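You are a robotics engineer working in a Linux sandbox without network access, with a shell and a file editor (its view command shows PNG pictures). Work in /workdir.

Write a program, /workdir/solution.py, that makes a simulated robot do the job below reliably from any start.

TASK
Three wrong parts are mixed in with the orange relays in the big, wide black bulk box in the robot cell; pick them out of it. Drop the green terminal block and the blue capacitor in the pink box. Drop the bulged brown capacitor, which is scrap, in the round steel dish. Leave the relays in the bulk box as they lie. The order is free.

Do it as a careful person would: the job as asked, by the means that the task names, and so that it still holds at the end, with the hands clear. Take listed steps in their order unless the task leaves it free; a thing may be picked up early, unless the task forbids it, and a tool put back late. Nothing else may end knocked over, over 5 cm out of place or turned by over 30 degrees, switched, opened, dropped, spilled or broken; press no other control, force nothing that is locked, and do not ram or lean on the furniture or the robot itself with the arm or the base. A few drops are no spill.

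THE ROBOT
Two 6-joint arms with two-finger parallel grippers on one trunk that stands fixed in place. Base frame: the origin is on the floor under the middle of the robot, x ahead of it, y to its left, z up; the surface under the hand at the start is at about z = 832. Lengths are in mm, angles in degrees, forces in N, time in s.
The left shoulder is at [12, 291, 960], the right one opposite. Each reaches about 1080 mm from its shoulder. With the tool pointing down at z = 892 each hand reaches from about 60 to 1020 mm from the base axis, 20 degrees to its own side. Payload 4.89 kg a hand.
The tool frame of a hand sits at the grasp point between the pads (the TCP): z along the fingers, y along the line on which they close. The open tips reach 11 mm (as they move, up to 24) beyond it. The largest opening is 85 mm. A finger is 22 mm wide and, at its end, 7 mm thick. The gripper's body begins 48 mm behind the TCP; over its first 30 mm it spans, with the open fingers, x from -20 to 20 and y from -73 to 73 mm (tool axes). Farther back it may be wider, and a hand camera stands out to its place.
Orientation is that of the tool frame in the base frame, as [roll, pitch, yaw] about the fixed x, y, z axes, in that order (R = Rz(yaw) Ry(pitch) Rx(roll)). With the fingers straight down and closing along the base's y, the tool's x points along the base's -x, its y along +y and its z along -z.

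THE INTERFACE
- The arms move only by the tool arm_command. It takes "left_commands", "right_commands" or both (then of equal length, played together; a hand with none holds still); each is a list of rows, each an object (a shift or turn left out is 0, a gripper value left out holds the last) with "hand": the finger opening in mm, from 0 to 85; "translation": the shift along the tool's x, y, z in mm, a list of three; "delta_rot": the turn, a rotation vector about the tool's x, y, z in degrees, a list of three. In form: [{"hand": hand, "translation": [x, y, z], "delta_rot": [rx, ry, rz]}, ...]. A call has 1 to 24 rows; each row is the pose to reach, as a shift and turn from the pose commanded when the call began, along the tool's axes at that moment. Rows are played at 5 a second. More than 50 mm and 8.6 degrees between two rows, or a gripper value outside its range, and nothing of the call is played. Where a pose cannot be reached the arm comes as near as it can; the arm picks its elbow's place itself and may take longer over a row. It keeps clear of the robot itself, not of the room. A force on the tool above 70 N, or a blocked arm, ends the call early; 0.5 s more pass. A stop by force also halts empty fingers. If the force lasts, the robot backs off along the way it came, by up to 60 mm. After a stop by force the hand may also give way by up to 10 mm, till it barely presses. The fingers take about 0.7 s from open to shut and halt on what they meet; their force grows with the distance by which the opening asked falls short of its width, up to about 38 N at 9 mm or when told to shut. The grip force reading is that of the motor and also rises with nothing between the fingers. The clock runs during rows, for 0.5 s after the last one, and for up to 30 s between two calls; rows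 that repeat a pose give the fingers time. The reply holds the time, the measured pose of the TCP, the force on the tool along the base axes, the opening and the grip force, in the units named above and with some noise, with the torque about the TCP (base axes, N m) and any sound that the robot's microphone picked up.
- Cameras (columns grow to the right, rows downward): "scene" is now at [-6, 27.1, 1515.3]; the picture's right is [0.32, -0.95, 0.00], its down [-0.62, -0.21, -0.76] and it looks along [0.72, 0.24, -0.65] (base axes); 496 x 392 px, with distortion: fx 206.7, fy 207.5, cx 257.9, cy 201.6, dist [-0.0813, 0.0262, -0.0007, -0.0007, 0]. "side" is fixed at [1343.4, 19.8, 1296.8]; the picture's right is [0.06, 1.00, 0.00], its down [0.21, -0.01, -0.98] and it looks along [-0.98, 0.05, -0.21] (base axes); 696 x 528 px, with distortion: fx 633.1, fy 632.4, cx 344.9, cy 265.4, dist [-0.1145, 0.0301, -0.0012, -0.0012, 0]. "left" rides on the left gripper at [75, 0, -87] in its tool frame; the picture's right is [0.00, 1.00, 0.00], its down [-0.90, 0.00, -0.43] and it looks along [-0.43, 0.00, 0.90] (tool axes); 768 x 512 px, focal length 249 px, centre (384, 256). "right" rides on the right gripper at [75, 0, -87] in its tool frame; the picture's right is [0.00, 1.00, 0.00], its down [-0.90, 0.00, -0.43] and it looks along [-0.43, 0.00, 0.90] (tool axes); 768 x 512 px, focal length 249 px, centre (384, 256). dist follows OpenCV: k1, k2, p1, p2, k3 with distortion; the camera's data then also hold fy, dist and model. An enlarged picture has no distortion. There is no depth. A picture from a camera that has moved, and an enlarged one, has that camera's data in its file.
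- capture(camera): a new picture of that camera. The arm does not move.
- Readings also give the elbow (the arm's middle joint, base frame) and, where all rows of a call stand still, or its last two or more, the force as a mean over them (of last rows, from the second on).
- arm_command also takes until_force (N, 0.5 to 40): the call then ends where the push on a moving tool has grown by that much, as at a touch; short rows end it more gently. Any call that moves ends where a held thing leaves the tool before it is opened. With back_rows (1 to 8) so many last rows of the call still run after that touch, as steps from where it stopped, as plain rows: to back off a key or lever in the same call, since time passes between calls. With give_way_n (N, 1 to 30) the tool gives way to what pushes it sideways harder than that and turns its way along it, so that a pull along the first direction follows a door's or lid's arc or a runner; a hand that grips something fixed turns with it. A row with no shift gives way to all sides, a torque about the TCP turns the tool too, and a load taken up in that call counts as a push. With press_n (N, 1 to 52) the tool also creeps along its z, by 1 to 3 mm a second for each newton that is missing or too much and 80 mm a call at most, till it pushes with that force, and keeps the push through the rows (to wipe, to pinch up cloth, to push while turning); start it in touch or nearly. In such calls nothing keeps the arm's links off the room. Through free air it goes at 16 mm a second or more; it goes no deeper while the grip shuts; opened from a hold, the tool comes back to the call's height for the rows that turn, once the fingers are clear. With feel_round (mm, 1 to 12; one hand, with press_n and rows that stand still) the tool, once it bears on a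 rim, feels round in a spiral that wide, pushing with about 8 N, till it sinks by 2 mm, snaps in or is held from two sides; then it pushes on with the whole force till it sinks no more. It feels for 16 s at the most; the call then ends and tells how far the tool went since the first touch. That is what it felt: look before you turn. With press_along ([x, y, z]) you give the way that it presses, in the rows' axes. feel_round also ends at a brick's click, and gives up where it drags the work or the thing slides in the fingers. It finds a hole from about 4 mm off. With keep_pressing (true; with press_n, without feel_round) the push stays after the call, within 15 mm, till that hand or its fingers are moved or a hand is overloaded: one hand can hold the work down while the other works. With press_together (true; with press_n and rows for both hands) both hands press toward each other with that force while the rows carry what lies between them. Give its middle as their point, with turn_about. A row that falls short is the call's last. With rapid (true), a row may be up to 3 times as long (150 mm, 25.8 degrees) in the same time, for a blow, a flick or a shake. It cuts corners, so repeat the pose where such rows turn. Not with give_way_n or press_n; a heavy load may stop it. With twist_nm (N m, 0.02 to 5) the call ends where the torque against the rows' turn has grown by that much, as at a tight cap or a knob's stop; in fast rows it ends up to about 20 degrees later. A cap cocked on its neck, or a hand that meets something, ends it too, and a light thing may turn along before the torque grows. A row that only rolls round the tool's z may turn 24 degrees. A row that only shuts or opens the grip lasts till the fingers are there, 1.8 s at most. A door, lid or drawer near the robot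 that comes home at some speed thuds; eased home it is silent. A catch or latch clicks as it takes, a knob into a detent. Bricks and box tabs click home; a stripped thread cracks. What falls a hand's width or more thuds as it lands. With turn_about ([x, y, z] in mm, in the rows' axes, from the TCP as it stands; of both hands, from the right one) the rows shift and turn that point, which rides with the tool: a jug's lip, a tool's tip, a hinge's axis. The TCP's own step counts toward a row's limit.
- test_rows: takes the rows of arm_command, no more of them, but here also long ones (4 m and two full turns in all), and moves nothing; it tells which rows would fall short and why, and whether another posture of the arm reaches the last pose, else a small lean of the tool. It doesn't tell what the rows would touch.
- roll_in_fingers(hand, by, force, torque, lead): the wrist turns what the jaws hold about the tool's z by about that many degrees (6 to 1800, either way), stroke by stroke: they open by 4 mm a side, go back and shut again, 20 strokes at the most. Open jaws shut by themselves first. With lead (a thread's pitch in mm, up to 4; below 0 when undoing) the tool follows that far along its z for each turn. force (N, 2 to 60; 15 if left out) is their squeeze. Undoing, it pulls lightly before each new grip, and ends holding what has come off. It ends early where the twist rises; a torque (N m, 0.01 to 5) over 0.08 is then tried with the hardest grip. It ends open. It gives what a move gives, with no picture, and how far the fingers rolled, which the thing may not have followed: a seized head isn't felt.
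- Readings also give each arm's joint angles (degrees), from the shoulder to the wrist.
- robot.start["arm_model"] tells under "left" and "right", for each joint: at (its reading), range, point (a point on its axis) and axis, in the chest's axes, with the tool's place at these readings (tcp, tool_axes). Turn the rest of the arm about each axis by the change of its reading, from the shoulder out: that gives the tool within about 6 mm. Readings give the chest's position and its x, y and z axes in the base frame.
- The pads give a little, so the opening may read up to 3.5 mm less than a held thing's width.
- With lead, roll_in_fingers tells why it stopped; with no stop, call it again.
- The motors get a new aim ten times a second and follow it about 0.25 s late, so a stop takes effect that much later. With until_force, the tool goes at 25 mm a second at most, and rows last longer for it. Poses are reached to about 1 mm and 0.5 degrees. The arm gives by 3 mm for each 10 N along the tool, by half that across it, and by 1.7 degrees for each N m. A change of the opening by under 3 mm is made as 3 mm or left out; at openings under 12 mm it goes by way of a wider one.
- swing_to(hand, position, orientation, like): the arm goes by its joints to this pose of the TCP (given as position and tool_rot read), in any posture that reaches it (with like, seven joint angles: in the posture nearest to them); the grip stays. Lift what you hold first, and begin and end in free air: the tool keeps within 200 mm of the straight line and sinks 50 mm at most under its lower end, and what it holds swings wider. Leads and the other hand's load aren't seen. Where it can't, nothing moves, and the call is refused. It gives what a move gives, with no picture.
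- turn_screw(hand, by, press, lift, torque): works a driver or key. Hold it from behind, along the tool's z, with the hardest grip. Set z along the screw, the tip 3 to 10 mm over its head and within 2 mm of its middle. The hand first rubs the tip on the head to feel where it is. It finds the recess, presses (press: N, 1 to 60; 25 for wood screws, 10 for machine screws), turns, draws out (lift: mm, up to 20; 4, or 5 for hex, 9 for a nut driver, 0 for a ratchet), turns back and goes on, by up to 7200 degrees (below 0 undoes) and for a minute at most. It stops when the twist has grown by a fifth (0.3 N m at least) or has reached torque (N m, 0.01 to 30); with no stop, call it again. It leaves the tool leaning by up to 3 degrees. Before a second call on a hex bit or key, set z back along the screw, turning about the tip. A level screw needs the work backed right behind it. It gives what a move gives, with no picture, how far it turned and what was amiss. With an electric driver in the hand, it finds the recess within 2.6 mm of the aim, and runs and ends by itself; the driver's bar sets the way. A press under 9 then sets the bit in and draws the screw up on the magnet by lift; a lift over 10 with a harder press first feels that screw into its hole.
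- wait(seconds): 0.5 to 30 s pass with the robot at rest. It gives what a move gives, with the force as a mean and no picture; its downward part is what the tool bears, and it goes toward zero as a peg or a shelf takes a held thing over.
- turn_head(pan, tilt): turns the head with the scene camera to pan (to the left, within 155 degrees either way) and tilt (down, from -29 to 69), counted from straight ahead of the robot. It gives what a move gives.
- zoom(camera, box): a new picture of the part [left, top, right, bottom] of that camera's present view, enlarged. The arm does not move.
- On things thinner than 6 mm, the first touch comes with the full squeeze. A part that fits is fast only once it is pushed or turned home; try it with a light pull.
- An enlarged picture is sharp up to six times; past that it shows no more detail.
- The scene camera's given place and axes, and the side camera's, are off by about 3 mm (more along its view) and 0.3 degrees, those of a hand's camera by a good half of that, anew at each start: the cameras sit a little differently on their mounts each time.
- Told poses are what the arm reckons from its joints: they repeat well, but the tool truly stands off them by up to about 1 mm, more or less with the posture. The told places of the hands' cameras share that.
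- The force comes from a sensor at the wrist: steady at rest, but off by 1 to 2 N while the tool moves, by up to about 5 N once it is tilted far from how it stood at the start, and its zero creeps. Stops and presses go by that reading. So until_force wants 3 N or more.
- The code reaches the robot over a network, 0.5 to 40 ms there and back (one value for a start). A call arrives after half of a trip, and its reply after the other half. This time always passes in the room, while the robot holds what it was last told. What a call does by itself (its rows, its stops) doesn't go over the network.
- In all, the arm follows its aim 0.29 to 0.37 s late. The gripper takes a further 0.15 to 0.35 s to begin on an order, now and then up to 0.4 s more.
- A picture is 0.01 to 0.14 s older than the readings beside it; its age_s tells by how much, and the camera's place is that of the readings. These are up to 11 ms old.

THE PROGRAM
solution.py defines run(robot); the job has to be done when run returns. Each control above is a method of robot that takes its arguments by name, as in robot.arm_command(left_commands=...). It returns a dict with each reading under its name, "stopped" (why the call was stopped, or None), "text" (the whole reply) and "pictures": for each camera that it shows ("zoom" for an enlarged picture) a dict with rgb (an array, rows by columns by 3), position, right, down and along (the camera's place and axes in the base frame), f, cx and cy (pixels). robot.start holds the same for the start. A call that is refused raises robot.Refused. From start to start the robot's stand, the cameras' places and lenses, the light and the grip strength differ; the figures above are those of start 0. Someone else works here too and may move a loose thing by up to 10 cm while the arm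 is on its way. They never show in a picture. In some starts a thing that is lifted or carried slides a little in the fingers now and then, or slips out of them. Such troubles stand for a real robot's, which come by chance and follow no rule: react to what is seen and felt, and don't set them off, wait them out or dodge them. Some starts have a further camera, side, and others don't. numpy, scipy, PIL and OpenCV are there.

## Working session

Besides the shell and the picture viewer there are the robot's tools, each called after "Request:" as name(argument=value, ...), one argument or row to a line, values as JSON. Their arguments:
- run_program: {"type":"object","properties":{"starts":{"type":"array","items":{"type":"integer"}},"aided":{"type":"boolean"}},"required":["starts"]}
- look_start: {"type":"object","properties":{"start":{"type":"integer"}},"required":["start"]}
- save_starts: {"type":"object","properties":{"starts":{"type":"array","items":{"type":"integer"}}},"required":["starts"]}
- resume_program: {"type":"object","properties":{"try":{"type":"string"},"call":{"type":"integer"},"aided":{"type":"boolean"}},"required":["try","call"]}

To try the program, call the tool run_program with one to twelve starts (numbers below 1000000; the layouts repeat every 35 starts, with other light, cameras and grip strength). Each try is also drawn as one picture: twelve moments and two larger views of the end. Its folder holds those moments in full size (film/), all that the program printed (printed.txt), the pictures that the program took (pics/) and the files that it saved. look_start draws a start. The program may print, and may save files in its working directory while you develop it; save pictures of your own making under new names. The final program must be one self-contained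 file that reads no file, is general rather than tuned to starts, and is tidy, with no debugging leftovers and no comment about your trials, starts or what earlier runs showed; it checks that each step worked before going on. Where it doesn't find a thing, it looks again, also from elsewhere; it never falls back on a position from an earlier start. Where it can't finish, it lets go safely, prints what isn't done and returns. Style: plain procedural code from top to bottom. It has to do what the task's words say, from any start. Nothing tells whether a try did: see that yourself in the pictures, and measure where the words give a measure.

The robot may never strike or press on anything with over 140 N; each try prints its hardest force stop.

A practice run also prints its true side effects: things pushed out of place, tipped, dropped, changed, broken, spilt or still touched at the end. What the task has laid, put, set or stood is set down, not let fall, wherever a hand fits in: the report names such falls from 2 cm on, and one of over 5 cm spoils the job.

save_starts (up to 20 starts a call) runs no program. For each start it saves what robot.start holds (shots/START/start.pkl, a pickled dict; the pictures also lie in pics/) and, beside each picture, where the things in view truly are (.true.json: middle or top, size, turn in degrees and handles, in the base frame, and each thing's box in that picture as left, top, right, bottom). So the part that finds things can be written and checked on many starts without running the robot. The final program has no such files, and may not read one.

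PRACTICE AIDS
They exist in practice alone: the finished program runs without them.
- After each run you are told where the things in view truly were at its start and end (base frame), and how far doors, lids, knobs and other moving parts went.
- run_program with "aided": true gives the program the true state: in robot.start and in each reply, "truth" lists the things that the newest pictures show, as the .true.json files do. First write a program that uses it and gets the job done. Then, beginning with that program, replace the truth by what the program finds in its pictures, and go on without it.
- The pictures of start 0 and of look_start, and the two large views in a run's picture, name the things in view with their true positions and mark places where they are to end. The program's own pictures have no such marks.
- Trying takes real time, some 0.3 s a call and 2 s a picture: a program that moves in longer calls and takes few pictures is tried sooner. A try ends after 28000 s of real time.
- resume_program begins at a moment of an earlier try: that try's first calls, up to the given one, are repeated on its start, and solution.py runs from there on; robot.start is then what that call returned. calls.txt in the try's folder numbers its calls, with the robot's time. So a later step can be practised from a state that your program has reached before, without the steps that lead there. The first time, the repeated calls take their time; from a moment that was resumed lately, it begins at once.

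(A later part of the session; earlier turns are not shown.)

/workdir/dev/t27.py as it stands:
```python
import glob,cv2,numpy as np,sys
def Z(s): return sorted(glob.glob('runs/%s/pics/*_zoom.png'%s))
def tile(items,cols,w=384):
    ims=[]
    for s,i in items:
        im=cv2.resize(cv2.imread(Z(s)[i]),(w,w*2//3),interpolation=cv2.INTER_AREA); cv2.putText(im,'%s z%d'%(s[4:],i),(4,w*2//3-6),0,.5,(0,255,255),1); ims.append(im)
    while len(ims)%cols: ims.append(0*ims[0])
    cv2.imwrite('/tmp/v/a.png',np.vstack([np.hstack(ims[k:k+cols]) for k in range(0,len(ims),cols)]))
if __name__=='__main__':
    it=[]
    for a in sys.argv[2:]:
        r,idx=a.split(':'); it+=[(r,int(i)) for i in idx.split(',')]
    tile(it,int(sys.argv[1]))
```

View /tmp/v/a.png

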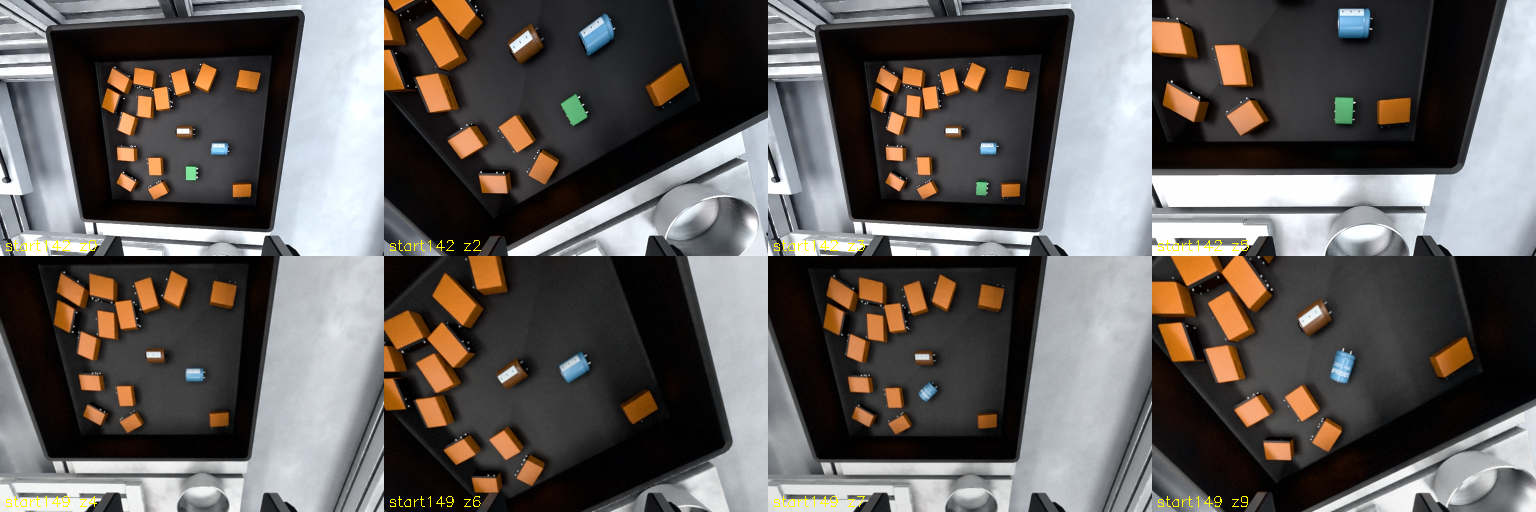

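Request:
run_program(
  starts=[230,317,468,555,1021,2764,5309,8888,12345,40404,271828,999331],
)

```text
start 230: the program ran to its end; ended at 129 s after 69 calls; force stops 0; side effects: none; picture: runs/031_start230/film.png
truly, at the start (base frame, mm): green terminal block middle [680.0, -120.0, 946.0], turned 90.0 degrees; pink antistatic box middle [758.0, 178.0, 988.0], turned 90.0 degrees; blue capacitor middle [634.0, -160.0, 949.0], turned 90.0 degrees; bulged brown capacitor middle [689.0, -185.0, 949.0], turned 90.0 degrees; steel dish middle [620.0, 50.0, 969.0], turned 90.0 degrees; orange relay middle [595.0, -93.0, 947.0], turned 4.0 degrees; orange relay middle [739.0, -90.0, 947.0], turned -152.0 degrees; orange relay middle [600.0, -255.0, 947.0], turned 171.0 degrees
truly, at the end (base frame, mm): green terminal block middle [772.0, 178.0, 972.0], turned 177.0 degrees; pink antistatic box middle [758.0, 178.0, 988.0], turned 90.0 degrees; blue capacitor middle [737.0, 179.0, 978.0], turned 88.0 degrees; bulged brown capacitor middle [602.0, 57.0, 957.0], turned 88.0 degrees; steel dish middle [620.0, 50.0, 969.0], turned 90.0 degrees; orange relay middle [739.0, -90.0, 947.0], turned -152.0 degrees; orange relay middle [596.0, -93.0, 947.0], turned 4.0 degrees; narrow white tray middle [870.0, 100.0, 953.0], turned 90.0 degrees; orange relay middle [794.0, -103.0, 947.0], turned 148.0 degrees; orange relay middle [743.0, -130.0, 947.0], turned -89.0 degrees; black bulk box middle [700.0, -175.0, 978.0], turned 90.0 degrees; orange relay middle [790.0, -151.0, 947.0], turned 177.0 degrees; orange relay middle [785.0, -197.0, 947.0], turned -112.0 degrees; orange relay middle [754.0, -221.0, 947.0], turned -98.0 degrees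; orange relay middle [724.0, -232.0, 947.0], turned 96.0 degrees; orange relay middle [805.0, -229.0, 947.0], turned 64.0 degrees
All three parts are sorted.

start 317: the program ran to its end; ended at 137 s after 69 calls; force stops 0; side effects: none; picture: runs/031_start317/film.png
truly, at the start (base frame, mm): green terminal block middle [680.0, -120.0, 946.0], turned 90.0 degrees; pink antistatic box middle [758.0, 178.0, 988.0], turned 90.0 degrees; blue capacitor middle [634.0, -160.0, 949.0], turned 90.0 degrees; bulged brown capacitor middle [689.0, -185.0, 949.0], turned 90.0 degrees; steel dish middle [620.0, 50.0, 969.0], turned 90.0 degrees; orange relay middle [595.0, -93.0, 947.0], turned 4.0 degrees
truly, at the end (base frame, mm): green terminal block middle [776.0, 176.0, 972.0], turned 1.0 degrees; pink antistatic box middle [758.0, 178.0, 988.0], turned 90.0 degrees; blue capacitor middle [737.0, 176.0, 978.0], turned 89.0 degrees; bulged brown capacitor middle [604.0, 48.0, 957.0], turned 90.0 degrees; steel dish middle [620.0, 50.0, 969.0], turned 90.0 degrees; orange relay middle [739.0, -90.0, 947.0], turned -152.0 degrees; orange relay middle [595.0, -93.0, 947.0], turned 4.0 degrees; orange relay middle [794.0, -103.0, 947.0], turned 148.0 degrees; narrow white tray middle [870.0, 100.0, 953.0], turned 90.0 degrees; orange relay middle [743.0, -130.0, 947.0], turned -89.0 degrees; black bulk box middle [700.0, -175.0, 978.0], turned 90.0 degrees; orange relay middle [790.0, -151.0, 947.0], turned 177.0 degrees; orange relay middle [785.0, -197.0, 947.0], turned -112.0 degrees; orange relay middle [754.0, -221.0, 947.0], turned -98.0 degrees; orange relay middle [724.0, -232.0, 947.0], turned 96.0 degrees; orange relay middle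 [805.0, -229.0, 947.0], turned 64.0 degrees
All three parts are sorted.

start 468: the program ran to its end; ended at 148 s after 79 calls; force stops 0; side effects: none; picture: runs/031_start468/film.png
truly, at the start (base frame, mm): green terminal block middle [680.0, -120.0, 946.0], turned 90.0 degrees; pink antistatic box middle [758.0, 178.0, 988.0], turned 90.0 degrees; blue capacitor middle [634.0, -160.0, 949.0], turned 90.0 degrees; bulged brown capacitor middle [689.0, -185.0, 949.0], turned 90.0 degrees; steel dish middle [620.0, 50.0, 969.0], turned 90.0 degrees; orange relay middle [600.0, -254.0, 947.0], turned 171.0 degrees; orange relay middle [596.0, -92.0, 947.0], turned 4.0 degrees; orange relay middle [661.0, -258.0, 947.0], turned -113.0 degrees; black bulk box middle [700.0, -175.0, 978.0], turned 90.0 degrees; orange relay middle [698.0, -252.0, 947.0], turned -75.0 degrees; orange relay middle [724.0, -232.0, 947.0], turned 96.0 degrees; orange relay middle [743.0, -130.0, 947.0], turned -89.0 degrees; orange relay middle [739.0, -89.0, 947.0], turned -152.0 degrees; orange relay middle [754.0, -221.0, 947.0], turned -98.0 degrees
truly, at the end (base frame, mm): green terminal block middle [774.0, 177.0, 972.0], turned 1.0 degrees; pink antistatic box middle [758.0, 178.0, 988.0], turned 90.0 degrees; blue capacitor middle [738.0, 178.0, 978.0], turned 88.0 degrees; bulged brown capacitor middle [601.0, 50.0, 957.0], turned 89.0 degrees; steel dish middle [620.0, 50.0, 969.0], turned 90.0 degrees; orange relay middle [739.0, -89.0, 947.0], turned -152.0 degrees; orange relay middle [596.0, -92.0, 947.0], turned 4.0 degrees; narrow white tray middle [870.0, 100.0, 953.0], turned 90.0 degrees; orange relay middle [794.0, -102.0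, 947.0], turned 148.0 degrees; orange relay middle [743.0, -130.0, 947.0], turned -89.0 degrees; black bulk box middle [700.0, -175.0, 978.0], turned 90.0 degrees; orange relay middle [790.0, -151.0, 947.0], turned 177.0 degrees; orange relay middle [785.0, -197.0, 947.0], turned -112.0 degrees; orange relay middle [754.0, -221.0, 947.0], turned -98.0 degrees; orange relay middle [724.0, -232.0, 947.0], turned 96.0 degrees; orange relay middle [805.0, -229.0, 947.0], turned 64.0 degrees
All three parts are sorted.

start 555: the program ran to its end; ended at 136 s after 69 calls; force stops 0; side effects: none; picture: runs/031_start555/film.png
truly, at the start (base frame, mm): green terminal block middle [680.0, -120.0, 946.0], turned 90.0 degrees; pink antistatic box middle [758.0, 178.0, 988.0], turned 90.0 degrees; blue capacitor middle [634.0, -160.0, 949.0], turned 90.0 degrees; bulged brown capacitor middle [689.0, -185.0, 949.0], turned 90.0 degrees; steel dish middle [620.0, 50.0, 969.0], turned 90.0 degrees; orange relay middle [600.0, -255.0, 947.0], turned 171.0 degrees; orange relay middle [595.0, -93.0, 947.0], turned 4.0 degrees; orange relay middle [661.0, -259.0, 947.0], turned -113.0 degrees; black bulk box middle [700.0, -175.0, 978.0], turned 90.0 degrees; orange relay middle [698.0, -252.0, 947.0], turned -75.0 degrees
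truly, at the end (base frame, mm): green terminal block middle [778.0, 178.0, 971.0], turned -179.0 degrees; pink antistatic box middle [758.0, 178.0, 988.0], turned 90.0 degrees; blue capacitor middle [738.0, 178.0, 978.0], turned 89.0 degrees; bulged brown capacitor middle [607.0, 51.0, 957.0], turned 92.0 degrees; steel dish middle [620.0, 50.0, 969.0], turned 90.0 degrees; orange relay middle [739.0, -90.0, 947.0], turned -152.0 degrees; orange relay middle [595.0, -93.0, 947.0], turned 4.0 degrees; narrow white tray middle [870.0, 100.0, 953.0], turned 90.0 degrees; orange relay middle [794.0, -103.0, 947.0], turned 148.0 degrees; orange relay middle [743.0, -130.0, 947.0], turned -89.0 degrees; black bulk box middle [700.0, -175.0, 978.0], turned 90.0 degrees; orange relay middle [790.0, -151.0, 947.0], turned 177.0 degrees; orange relay middle [785.0, -197.0, 947.0], turned -112.0 degrees; orange relay middle [754.0, -221.0, 947.0], turned -98.0 degrees; orange relay middle [723.0, -232.0, 947.0], turned 96.0 degrees; orange relay middle [805.0, -229.0, 947.0], turned 64.0 degrees
All three parts are sorted.

start 1021: the program ran to its end; ended at 129 s after 69 calls; force stops 0; side effects: none; picture: runs/031_start1021/film.png
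truly, at the start (base frame, mm): green terminal block middle [680.0, -70.0, 946.0], turned 90.0 degrees; pink antistatic box middle [758.0, 228.0, 988.0], turned 90.0 degrees; blue capacitor middle [634.0, -110.0, 949.0], turned 90.0 degrees; bulged brown capacitor middle [689.0, -135.0, 949.0], turned 90.0 degrees; steel dish middle [620.0, 100.0, 969.0], turned 90.0 degrees; orange relay middle [595.0, -43.0, 947.0], turned 4.0 degrees
truly, at the end (base frame, mm): green terminal block middle [772.0, 230.0, 972.0], turned 1.0 degrees; pink antistatic box middle [758.0, 228.0, 988.0], turned 90.0 degrees; blue capacitor middle [736.0, 228.0, 978.0], turned 88.0 degrees; bulged brown capacitor middle [623.0, 98.0, 957.0], turned 90.0 degrees; steel dish middle [620.0, 100.0, 969.0], turned 90.0 degrees; orange relay middle [739.0, -40.0, 947.0], turned -152.0 degrees; orange relay middle [595.0, -43.0, 947.0], turned 4.0 degrees; narrow white tray middle [870.0, 150.0, 953.0], turned 90.0 degrees; orange relay middle [794.0, -53.0, 947.0], turned 148.0 degrees; orange relay middle [743.0, -80.0, 947.0], turned -89.0 degrees; black bulk box middle [700.0, -125.0, 978.0], turned 90.0 degrees; orange relay middle [790.0, -101.0, 947.0], turned 177.0 degrees; orange relay middle [785.0, -147.0, 947.0], turned -112.0 degrees; orange relay middle [754.0, -171.0, 947.0], turned -98.0 degrees; orange relay middle [724.0, -182.0, 947.0], turned 96.0 degrees; orange relay middle [805.0, -179.0, 947.0], turned 64.0 degrees
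All three parts are sorted.

start 2764: the program ran to its end; ended at 179 s after 93 calls; force stops 0; side effects: none; picture: runs/031_start2764/film.png
truly, at the start (base frame, mm): green terminal block middle [680.0, -120.0, 946.0], turned 90.0 degrees; pink antistatic box middle [758.0, 178.0, 988.0], turned 90.0 degrees; blue capacitor middle [634.0, -160.0, 949.0], turned 90.0 degrees; bulged brown capacitor middle [689.0, -185.0, 949.0], turned 90.0 degrees; steel dish middle [620.0, 50.0, 969.0], turned 90.0 degrees; orange relay middle [600.0, -255.0, 947.0], turned 171.0 degrees; orange relay middle [595.0, -93.0, 947.0], turned 4.0 degrees; orange relay middle [661.0, -259.0, 947.0], turned -113.0 degrees; black bulk box middle [700.0, -175.0, 978.0], turned 90.0 degrees; orange relay middle [698.0, -252.0, 947.0], turned -75.0 degrees; orange relay middle [723.0, -232.0, 947.0], turned 96.0 degrees
truly, at the end (base frame, mm): green terminal block middle [780.0, 180.0, 971.0], turned 0.0 degrees; pink antistatic box middle [758.0, 178.0, 988.0], turned 90.0 degrees; blue capacitor middle [740.0, 180.0, 978.0], turned 88.0 degrees; bulged brown capacitor middle [608.0, 53.0, 957.0], turned 89.0 degrees; steel dish middle [620.0, 50.0, 969.0], turned 90.0 degrees; orange relay middle [739.0, -90.0, 947.0], turned -152.0 degrees; orange relay middle [595.0, -93.0, 947.0], turned 4.0 degrees; narrow white tray middle [870.0, 100.0, 953.0], turned 90.0 degrees; orange relay middle [794.0, -103.0, 947.0], turned 148.0 degrees; orange relay middle [743.0, -130.0, 947.0], turned -89.0 degrees; black bulk box middle [700.0, -175.0, 978.0], turned 90.0 degrees; orange relay middle [790.0, -151.0, 947.0], turned 177.0 degrees; orange relay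 middle [785.0, -197.0, 947.0], turned -112.0 degrees; orange relay middle [754.0, -221.0, 947.0], turned -98.0 degrees; orange relay middle [724.0, -232.0, 947.0], turned 96.0 degrees; orange relay middle [805.0, -229.0, 947.0], turned 64.0 degrees
All three parts are sorted.

start 5309: the program ran to its end; ended at 145 s after 79 calls; force stops 0; side effects: none; picture: runs/031_start5309/film.png
truly, at the start (base frame, mm): green terminal block middle [680.0, -120.0, 946.0], turned 90.0 degrees; pink antistatic box middle [758.0, 178.0, 988.0], turned 90.0 degrees; blue capacitor middle [634.0, -160.0, 949.0], turned 90.0 degrees; bulged brown capacitor middle [689.0, -185.0, 949.0], turned 90.0 degrees; steel dish middle [620.0, 50.0, 969.0], turned 90.0 degrees; orange relay middle [600.0, -255.0, 947.0], turned 171.0 degrees; orange relay middle [595.0, -93.0, 947.0], turned 4.0 degrees; orange relay middle [661.0, -259.0, 947.0], turned -113.0 degrees; black bulk box middle [700.0, -175.0, 978.0], turned 90.0 degrees; orange relay middle [698.0, -252.0, 947.0], turned -75.0 degrees
truly, at the end (base frame, mm): green terminal block middle [775.0, 174.0, 972.0], turned 180.0 degrees; pink antistatic box middle [758.0, 178.0, 988.0], turned 90.0 degrees; blue capacitor middle [748.0, 179.0, 977.0], turned 25.0 degrees; bulged brown capacitor middle [610.0, 43.0, 957.0], turned 91.0 degrees; steel dish middle [620.0, 50.0, 969.0], turned 90.0 degrees; orange relay middle [739.0, -90.0, 947.0], turned -152.0 degrees; orange relay middle [596.0, -93.0, 947.0], turned 4.0 degrees; orange relay middle [794.0, -103.0, 947.0], turned 148.0 degrees; narrow white tray middle [870.0, 100.0, 953.0], turned 90.0 degrees; orange relay middle [743.0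, -130.0, 947.0], turned -89.0 degrees; black bulk box middle [700.0, -175.0, 978.0], turned 90.0 degrees; orange relay middle [790.0, -151.0, 947.0], turned 177.0 degrees; orange relay middle [785.0, -197.0, 947.0], turned -112.0 degrees; orange relay middle [754.0, -221.0, 947.0], turned -98.0 degrees; orange relay middle [724.0, -232.0, 947.0], turned 96.0 degrees; orange relay middle [805.0, -229.0, 947.0], turned 64.0 degrees
All three parts are sorted.

start 8888: the program ran to its end; ended at 133 s after 69 calls; force stops 0; side effects: none; picture: runs/031_start8888/film.png
truly, at the start (base frame, mm): green terminal block middle [680.0, -120.0, 946.0], turned 90.0 degrees; pink antistatic box middle [758.0, 178.0, 988.0], turned 90.0 degrees; blue capacitor middle [634.0, -160.0, 949.0], turned 90.0 degrees; bulged brown capacitor middle [689.0, -185.0, 949.0], turned 90.0 degrees; steel dish middle [620.0, 50.0, 969.0], turned 90.0 degrees; orange relay middle [600.0, -255.0, 947.0], turned 171.0 degrees; orange relay middle [595.0, -93.0, 947.0], turned 4.0 degrees; orange relay middle [661.0, -259.0, 947.0], turned -113.0 degrees; black bulk box middle [700.0, -175.0, 978.0], turned 90.0 degrees; orange relay middle [698.0, -252.0, 947.0], turned -75.0 degrees; orange relay middle [723.0, -232.0, 947.0], turned 96.0 degrees; orange relay middle [743.0, -130.0, 947.0], turned -89.0 degrees; orange relay middle [739.0, -90.0, 947.0], turned -152.0 degrees; orange relay middle [754.0, -221.0, 947.0], turned -98.0 degrees; orange relay middle [751.0, -259.0, 947.0], turned -11.0 degrees; orange relay middle [785.0, -197.0, 947.0], turned -112.0 degrees
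truly, at the end (base frame, mm): green terminal block middle [774.0, 176.0, 972.0], turned 1.0 degrees; pink antistatic box middle [758.0, 178.0, 988.0], turned 90.0 degrees; blue capacitor middle [738.0, 177.0, 978.0], turned 90.0 degrees; bulged brown capacitor middle [610.0, 50.0, 957.0], turned 90.0 degrees; steel dish middle [620.0, 50.0, 969.0], turned 90.0 degrees; orange relay middle [739.0, -90.0, 947.0], turned -152.0 degrees; orange relay middle [595.0, -93.0, 947.0], turned 4.0 degrees; narrow white tray middle [870.0, 100.0, 953.0], turned 90.0 degrees; orange relay middle [794.0, -103.0, 947.0], turned 148.0 degrees; orange relay middle [743.0, -130.0, 947.0], turned -89.0 degrees; black bulk box middle [700.0, -175.0, 978.0], turned 90.0 degrees; orange relay middle [790.0, -151.0, 947.0], turned 177.0 degrees; orange relay middle [785.0, -197.0, 947.0], turned -112.0 degrees; orange relay middle [754.0, -221.0, 947.0], turned -98.0 degrees; orange relay middle [723.0, -232.0, 947.0], turned 96.0 degrees; orange relay middle [805.0, -229.0, 947.0], turned 64.0 degrees
All three parts are sorted.

start 12345: the program ran to its end; ended at 144 s after 79 calls; force stops 0; side effects: none; picture: runs/031_start12345/film.png
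truly, at the start (base frame, mm): green terminal block middle [680.0, -120.0, 946.0], turned 90.0 degrees; pink antistatic box middle [758.0, 178.0, 988.0], turned 90.0 degrees; blue capacitor middle [634.0, -160.0, 949.0], turned 90.0 degrees; bulged brown capacitor middle [689.0, -185.0, 949.0], turned 90.0 degrees; steel dish middle [620.0, 50.0, 969.0], turned 90.0 degrees; orange relay middle [600.0, -255.0, 947.0], turned 171.0 degrees; orange relay middle [595.0, -93.0, 947.0], turned 4.0 degrees; orange relay middle [661.0, -259.0, 947.0], turned -113.0 degrees; black bulk box middle [700.0, -175.0, 978.0], turned 90.0 degrees; orange relay middle [698.0, -252.0, 947.0], turned -75.0 degrees; orange relay middle [723.0, -232.0, 947.0], turned 96.0 degrees
truly, at the end (base frame, mm): green terminal block middle [773.0, 178.0, 972.0], turned 3.0 degrees; pink antistatic box middle [758.0, 178.0, 988.0], turned 90.0 degrees; blue capacitor middle [742.0, 176.0, 977.0], turned 88.0 degrees; bulged brown capacitor middle [603.0, 47.0, 957.0], turned 92.0 degrees; steel dish middle [620.0, 50.0, 969.0], turned 90.0 degrees; orange relay middle [739.0, -90.0, 947.0], turned -152.0 degrees; orange relay middle [596.0, -93.0, 947.0], turned 4.0 degrees; narrow white tray middle [870.0, 100.0, 953.0], turned 90.0 degrees; orange relay middle [794.0, -103.0, 947.0], turned 148.0 degrees; orange relay middle [753.0, -127.0, 947.0], turned -75.0 degrees; black bulk box middle [700.0, -175.0, 978.0], turned 90.0 degrees; orange relay middle [790.0, -151.0, 947.0], turned 177.0 degrees; orange relay middle [785.0, -197.0, 947.0], turned -112.0 degrees; orange relay middle [754.0, -221.0, 947.0], turned -98.0 degrees; orange relay middle [724.0, -232.0, 947.0], turned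 96.0 degrees; orange relay middle [805.0, -229.0, 947.0], turned 64.0 degrees
All three parts are sorted.

start 40404: the program ran to its end; ended at 259 s after 122 calls; force stops 0; side effects: none; picture: runs/031_start40404/film.png
truly, at the start (base frame, mm): green terminal block middle [730.0, -170.0, 946.0], turned 90.0 degrees; pink antistatic box middle [808.0, 128.0, 988.0], turned 90.0 degrees; blue capacitor middle [684.0, -210.0, 949.0], turned 90.0 degrees; bulged brown capacitor middle [739.0, -235.0, 949.0], turned 90.0 degrees; steel dish middle [670.0, 0.0, 969.0], turned 90.0 degrees
truly, at the end (base frame, mm): green terminal block middle [841.0, 129.0, 970.0], turned 0.0 degrees; pink antistatic box middle [808.0, 128.0, 988.0], turned 90.0 degrees; blue capacitor middle [821.0, 129.0, 974.0], turned -179.0 degrees; bulged brown capacitor middle [676.0, 1.0, 957.0], turned -87.0 degrees; steel dish middle [670.0, 0.0, 969.0], turned 90.0 degrees; orange relay middle [790.0, -139.0, 947.0], turned -152.0 degrees; orange relay middle [646.0, -142.0, 947.0], turned 4.0 degrees; narrow white tray middle [920.0, 50.0, 953.0], turned 90.0 degrees; orange relay middle [845.0, -152.0, 947.0], turned 148.0 degrees; orange relay middle [794.0, -180.0, 947.0], turned -89.0 degrees; black bulk box middle [751.0, -225.0, 978.0], turned 90.0 degrees; orange relay middle [841.0, -201.0, 947.0], turned 177.0 degrees; orange relay middle [836.0, -247.0, 947.0], turned -112.0 degrees; orange relay middle [805.0, -271.0, 947.0], turned -98.0 degrees; orange relay middle [774.0, -282.0, 947.0], turned 96.0 degrees; orange relay middle [856.0, -279.0, 947.0], turned 64.0 degrees
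All three parts are sorted.

start 271828: the program ran to its end; ended at 126 s after 69 calls; force stops 0; side effects: none; picture: runs/031_start271828/film.png
truly, at the start (base frame, mm): green terminal block middle [680.0, -120.0, 946.0], turned 90.0 degrees; pink antistatic box middle [758.0, 178.0, 988.0], turned 90.0 degrees; blue capacitor middle [634.0, -160.0, 949.0], turned 90.0 degrees; bulged brown capacitor middle [689.0, -185.0, 949.0], turned 90.0 degrees; steel dish middle [620.0, 50.0, 969.0], turned 90.0 degrees; orange relay middle [595.0, -93.0, 947.0], turned 4.0 degrees; orange relay middle [600.0, -255.0, 947.0], turned 171.0 degrees; orange relay middle [661.0, -259.0, 947.0], turned -113.0 degrees
truly, at the end (base frame, mm): green terminal block middle [778.0, 176.0, 971.0], turned -1.0 degrees; pink antistatic box middle [758.0, 178.0, 988.0], turned 90.0 degrees; blue capacitor middle [737.0, 176.0, 978.0], turned 89.0 degrees; bulged brown capacitor middle [601.0, 48.0, 957.0], turned 95.0 degrees; steel dish middle [620.0, 50.0, 969.0], turned 90.0 degrees; orange relay middle [739.0, -90.0, 947.0], turned -152.0 degrees; orange relay middle [595.0, -93.0, 947.0], turned 4.0 degrees; narrow white tray middle [870.0, 100.0, 953.0], turned 90.0 degrees; orange relay middle [794.0, -103.0, 947.0], turned 148.0 degrees; orange relay middle [743.0, -130.0, 947.0], turned -89.0 degrees; black bulk box middle [700.0, -175.0, 978.0], turned 90.0 degrees; orange relay middle [790.0, -151.0, 947.0], turned 177.0 degrees; orange relay middle [785.0, -197.0, 947.0], turned -112.0 degrees; orange relay middle [754.0, -221.0, 947.0], turned -98.0 degrees; orange relay middle [723.0, -232.0, 947.0], turned 96.0 degrees; orange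 relay middle [805.0, -229.0, 947.0], turned 64.0 degrees
All three parts are sorted.

start 999331: the program ran to its end; ended at 153 s after 80 calls; force stops 0; side effects: none; picture: runs/031_start999331/film.png
truly, at the start (base frame, mm): green terminal block middle [680.0, -120.0, 946.0], turned 90.0 degrees; pink antistatic box middle [758.0, 178.0, 988.0], turned 90.0 degrees; blue capacitor middle [634.0, -160.0, 949.0], turned 90.0 degrees; bulged brown capacitor middle [689.0, -185.0, 949.0], turned 90.0 degrees; steel dish middle [620.0, 50.0, 969.0], turned 90.0 degrees; orange relay middle [600.0, -254.0, 947.0], turned 171.0 degrees; orange relay middle [596.0, -92.0, 947.0], turned 4.0 degrees; orange relay middle [661.0, -258.0, 947.0], turned -113.0 degrees; black bulk box middle [700.0, -175.0, 978.0], turned 90.0 degrees; orange relay middle [698.0, -252.0, 947.0], turned -75.0 degrees; orange relay middle [724.0, -232.0, 947.0], turned 96.0 degrees; orange relay middle [739.0, -89.0, 947.0], turned -152.0 degrees; orange relay middle [743.0, -130.0, 947.0], turned -89.0 degrees
truly, at the end (base frame, mm): green terminal block middle [776.0, 177.0, 972.0], turned -179.0 degrees; pink antistatic box middle [758.0, 178.0, 988.0], turned 90.0 degrees; blue capacitor middle [738.0, 177.0, 978.0], turned 88.0 degrees; bulged brown capacitor middle [608.0, 49.0, 957.0], turned 92.0 degrees; steel dish middle [620.0, 50.0, 969.0], turned 90.0 degrees; orange relay middle [739.0, -89.0, 947.0], turned -152.0 degrees; orange relay middle [596.0, -92.0, 947.0], turned 4.0 degrees; orange relay middle [794.0, -102.0, 947.0], turned 148.0 degrees; narrow white tray middle [870.0, 100.0, 953.0], turned 90.0 degrees; orange relay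 middle [743.0, -130.0, 947.0], turned -89.0 degrees; black bulk box middle [700.0, -175.0, 978.0], turned 90.0 degrees; orange relay middle [790.0, -151.0, 947.0], turned 177.0 degrees; orange relay middle [785.0, -197.0, 947.0], turned -112.0 degrees; orange relay middle [754.0, -221.0, 947.0], turned -98.0 degrees; orange relay middle [724.0, -232.0, 947.0], turned 96.0 degrees; orange relay middle [805.0, -229.0, 947.0], turned 64.0 degrees
All three parts are sorted.
```

```bash
cd /workdir; for s in 468 2764 5309 12345 40404 999331; do echo == $s; awk '{print $4}' runs/031_start$s/calls.txt | sed 's/arm_command/a/;s/capture/c/;s/zoom/Z/' | tr -d '\n'; echo; done; ls runs/031_start12345/pics/*.png | xargs -n1 basename | tr '\n' ' '; python dev/t27.py 4 031_start12345:0,1,2,3,4,5,6,7,8,9,10,11,12,13,14
```

```text
== 468
aaacacaZaZaZaacaaZaZaZaacaaaaacaaaaaZaZaZaZaacaaaaacaaaaaZaZaZaZaacaaaaacaaaaaZ
== 2764
aaacacaZaZaZaacaaZaZaZaaacaaaaaZaZaZaacaaaaacaaaaaZaZaZaZaacaaaaacaaaaaZaZaZaZaacaaaaacaaaaaZ
== 5309
aaacacaZaZaZaacaaaaacaaaaaZaZaZaZaacaaZaZaZaacaaaaacaaaaaZaZaZaZaacaaaaacaaaaaZ
== 12345
aaacacaZaZaZaacaaaaacaaaaaZaZaZaZaacaaZaZaZaacaaaaacaaaaaZaZaZaZaacaaaaacaaaaaZ
== 40404
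aaacacaZaZaZaacaaaaacaaaaaZaZaZaZaaacaaZaZaZaaacaaaaaZaZaZaacaaaaaZaZaZaacaaaaaZaZaZaacaaaaacaaaaaZaZaZaZaaacaaaaaacaaaaaZ
== 999331
aaacacaZaZaZaacaaZaZaZaaacaaaaacaaaaaZaZaZaZaacaaaaacaaaaaZaZaZaZaacaaaaacaaaaaZ
000_left.png 000_right.png 000_scene.png 000_side.png 005_left.png 008_left.png 011_zoom.png 013_zoom.png 015_zoom.png 019_left.png 027_left.png 034_zoom.png 037_zoom.png 039_zoom.png 041_zoom.png 045_left.png 049_zoom.png 051_zoom.png 054_zoom.png 058_left.png 065_left.png 073_zoom.png 076_zoom.png 078_zoom.png 080_zoom.png 084_left.png 091_left.png 099_zoom.png 
```

View /tmp/v/a.png

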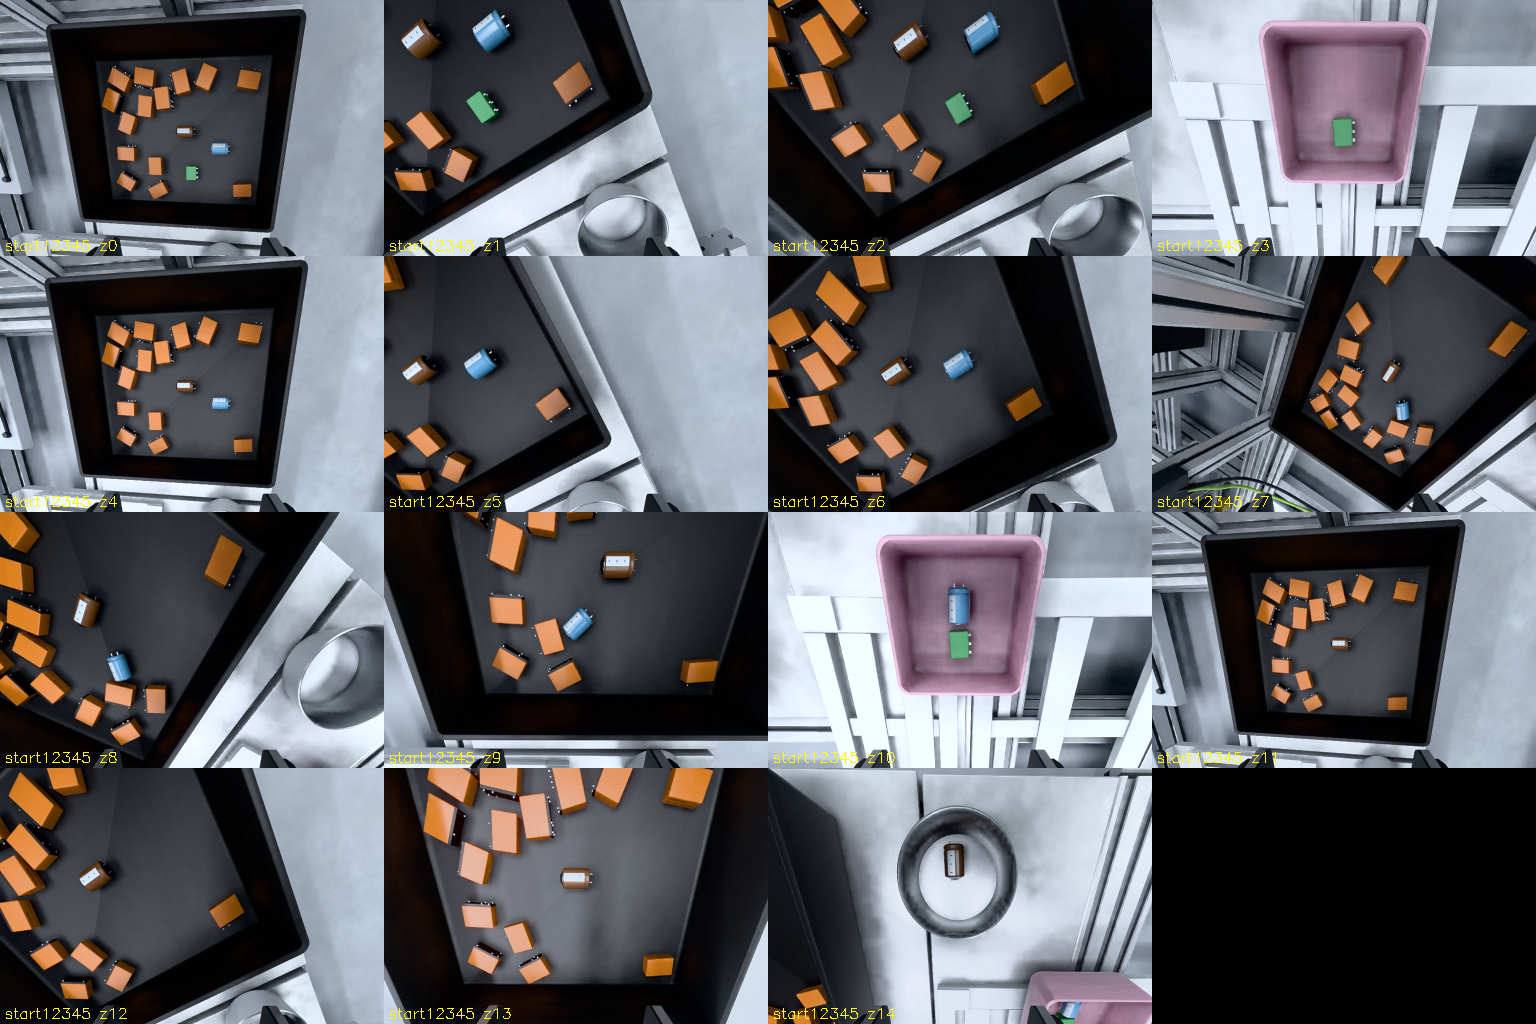

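```bash
cd /workdir; python dev/t27.py 4 031_start2764:2,5,8,9 031_start40404:6,9,12,15,18,19,22,23
```

```text
(no output)
```

View /tmp/v/a.png

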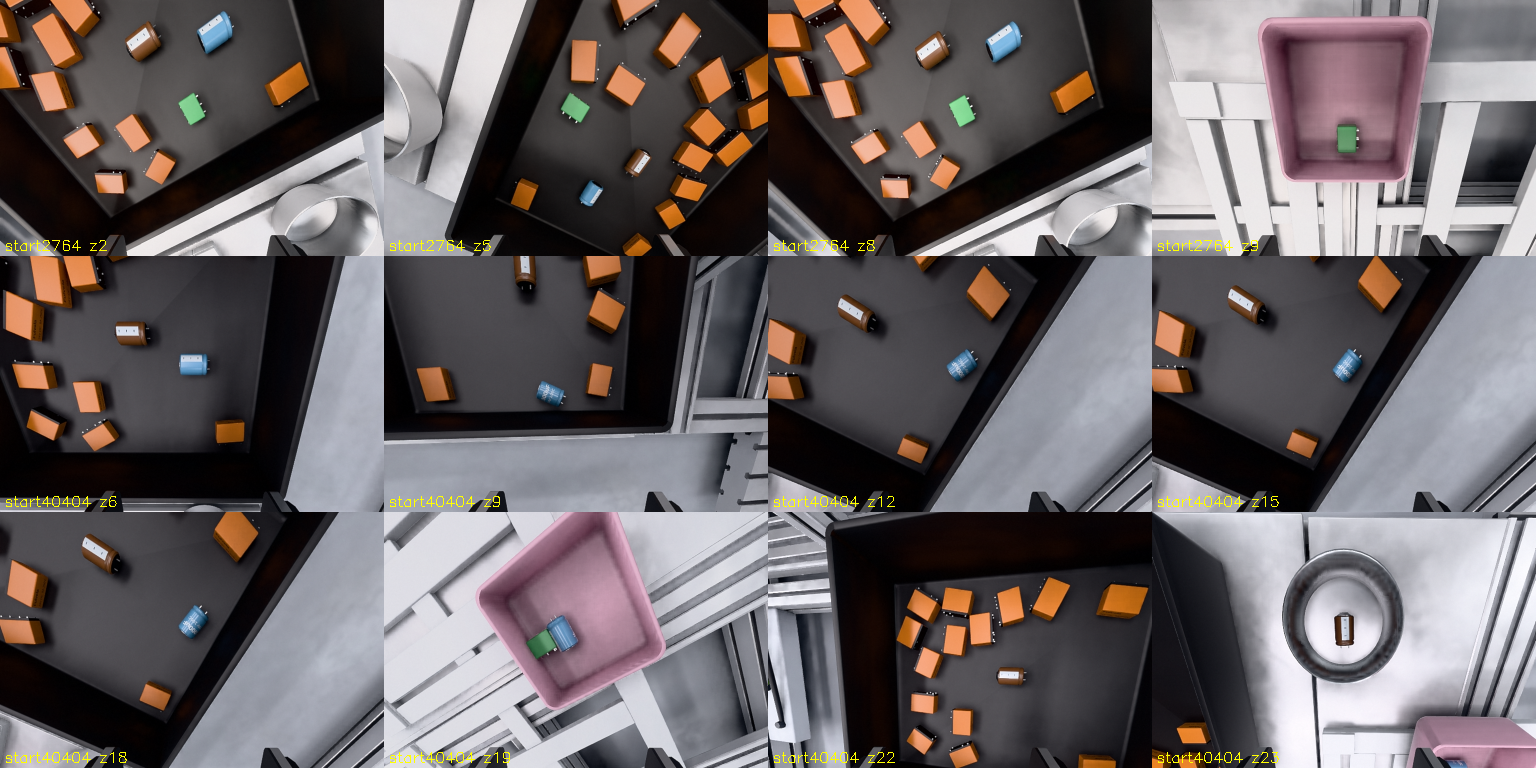

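```bash
cd /workdir; python dev/t27.py 3 031_start468:0 031_start5309:4 031_start999331:0 031_start468:3 031_start5309:7 031_start999331:3; cmp solution.py dev/sol.py && cp solution.py dev/final_v2.py
```

```text
(no output)
```

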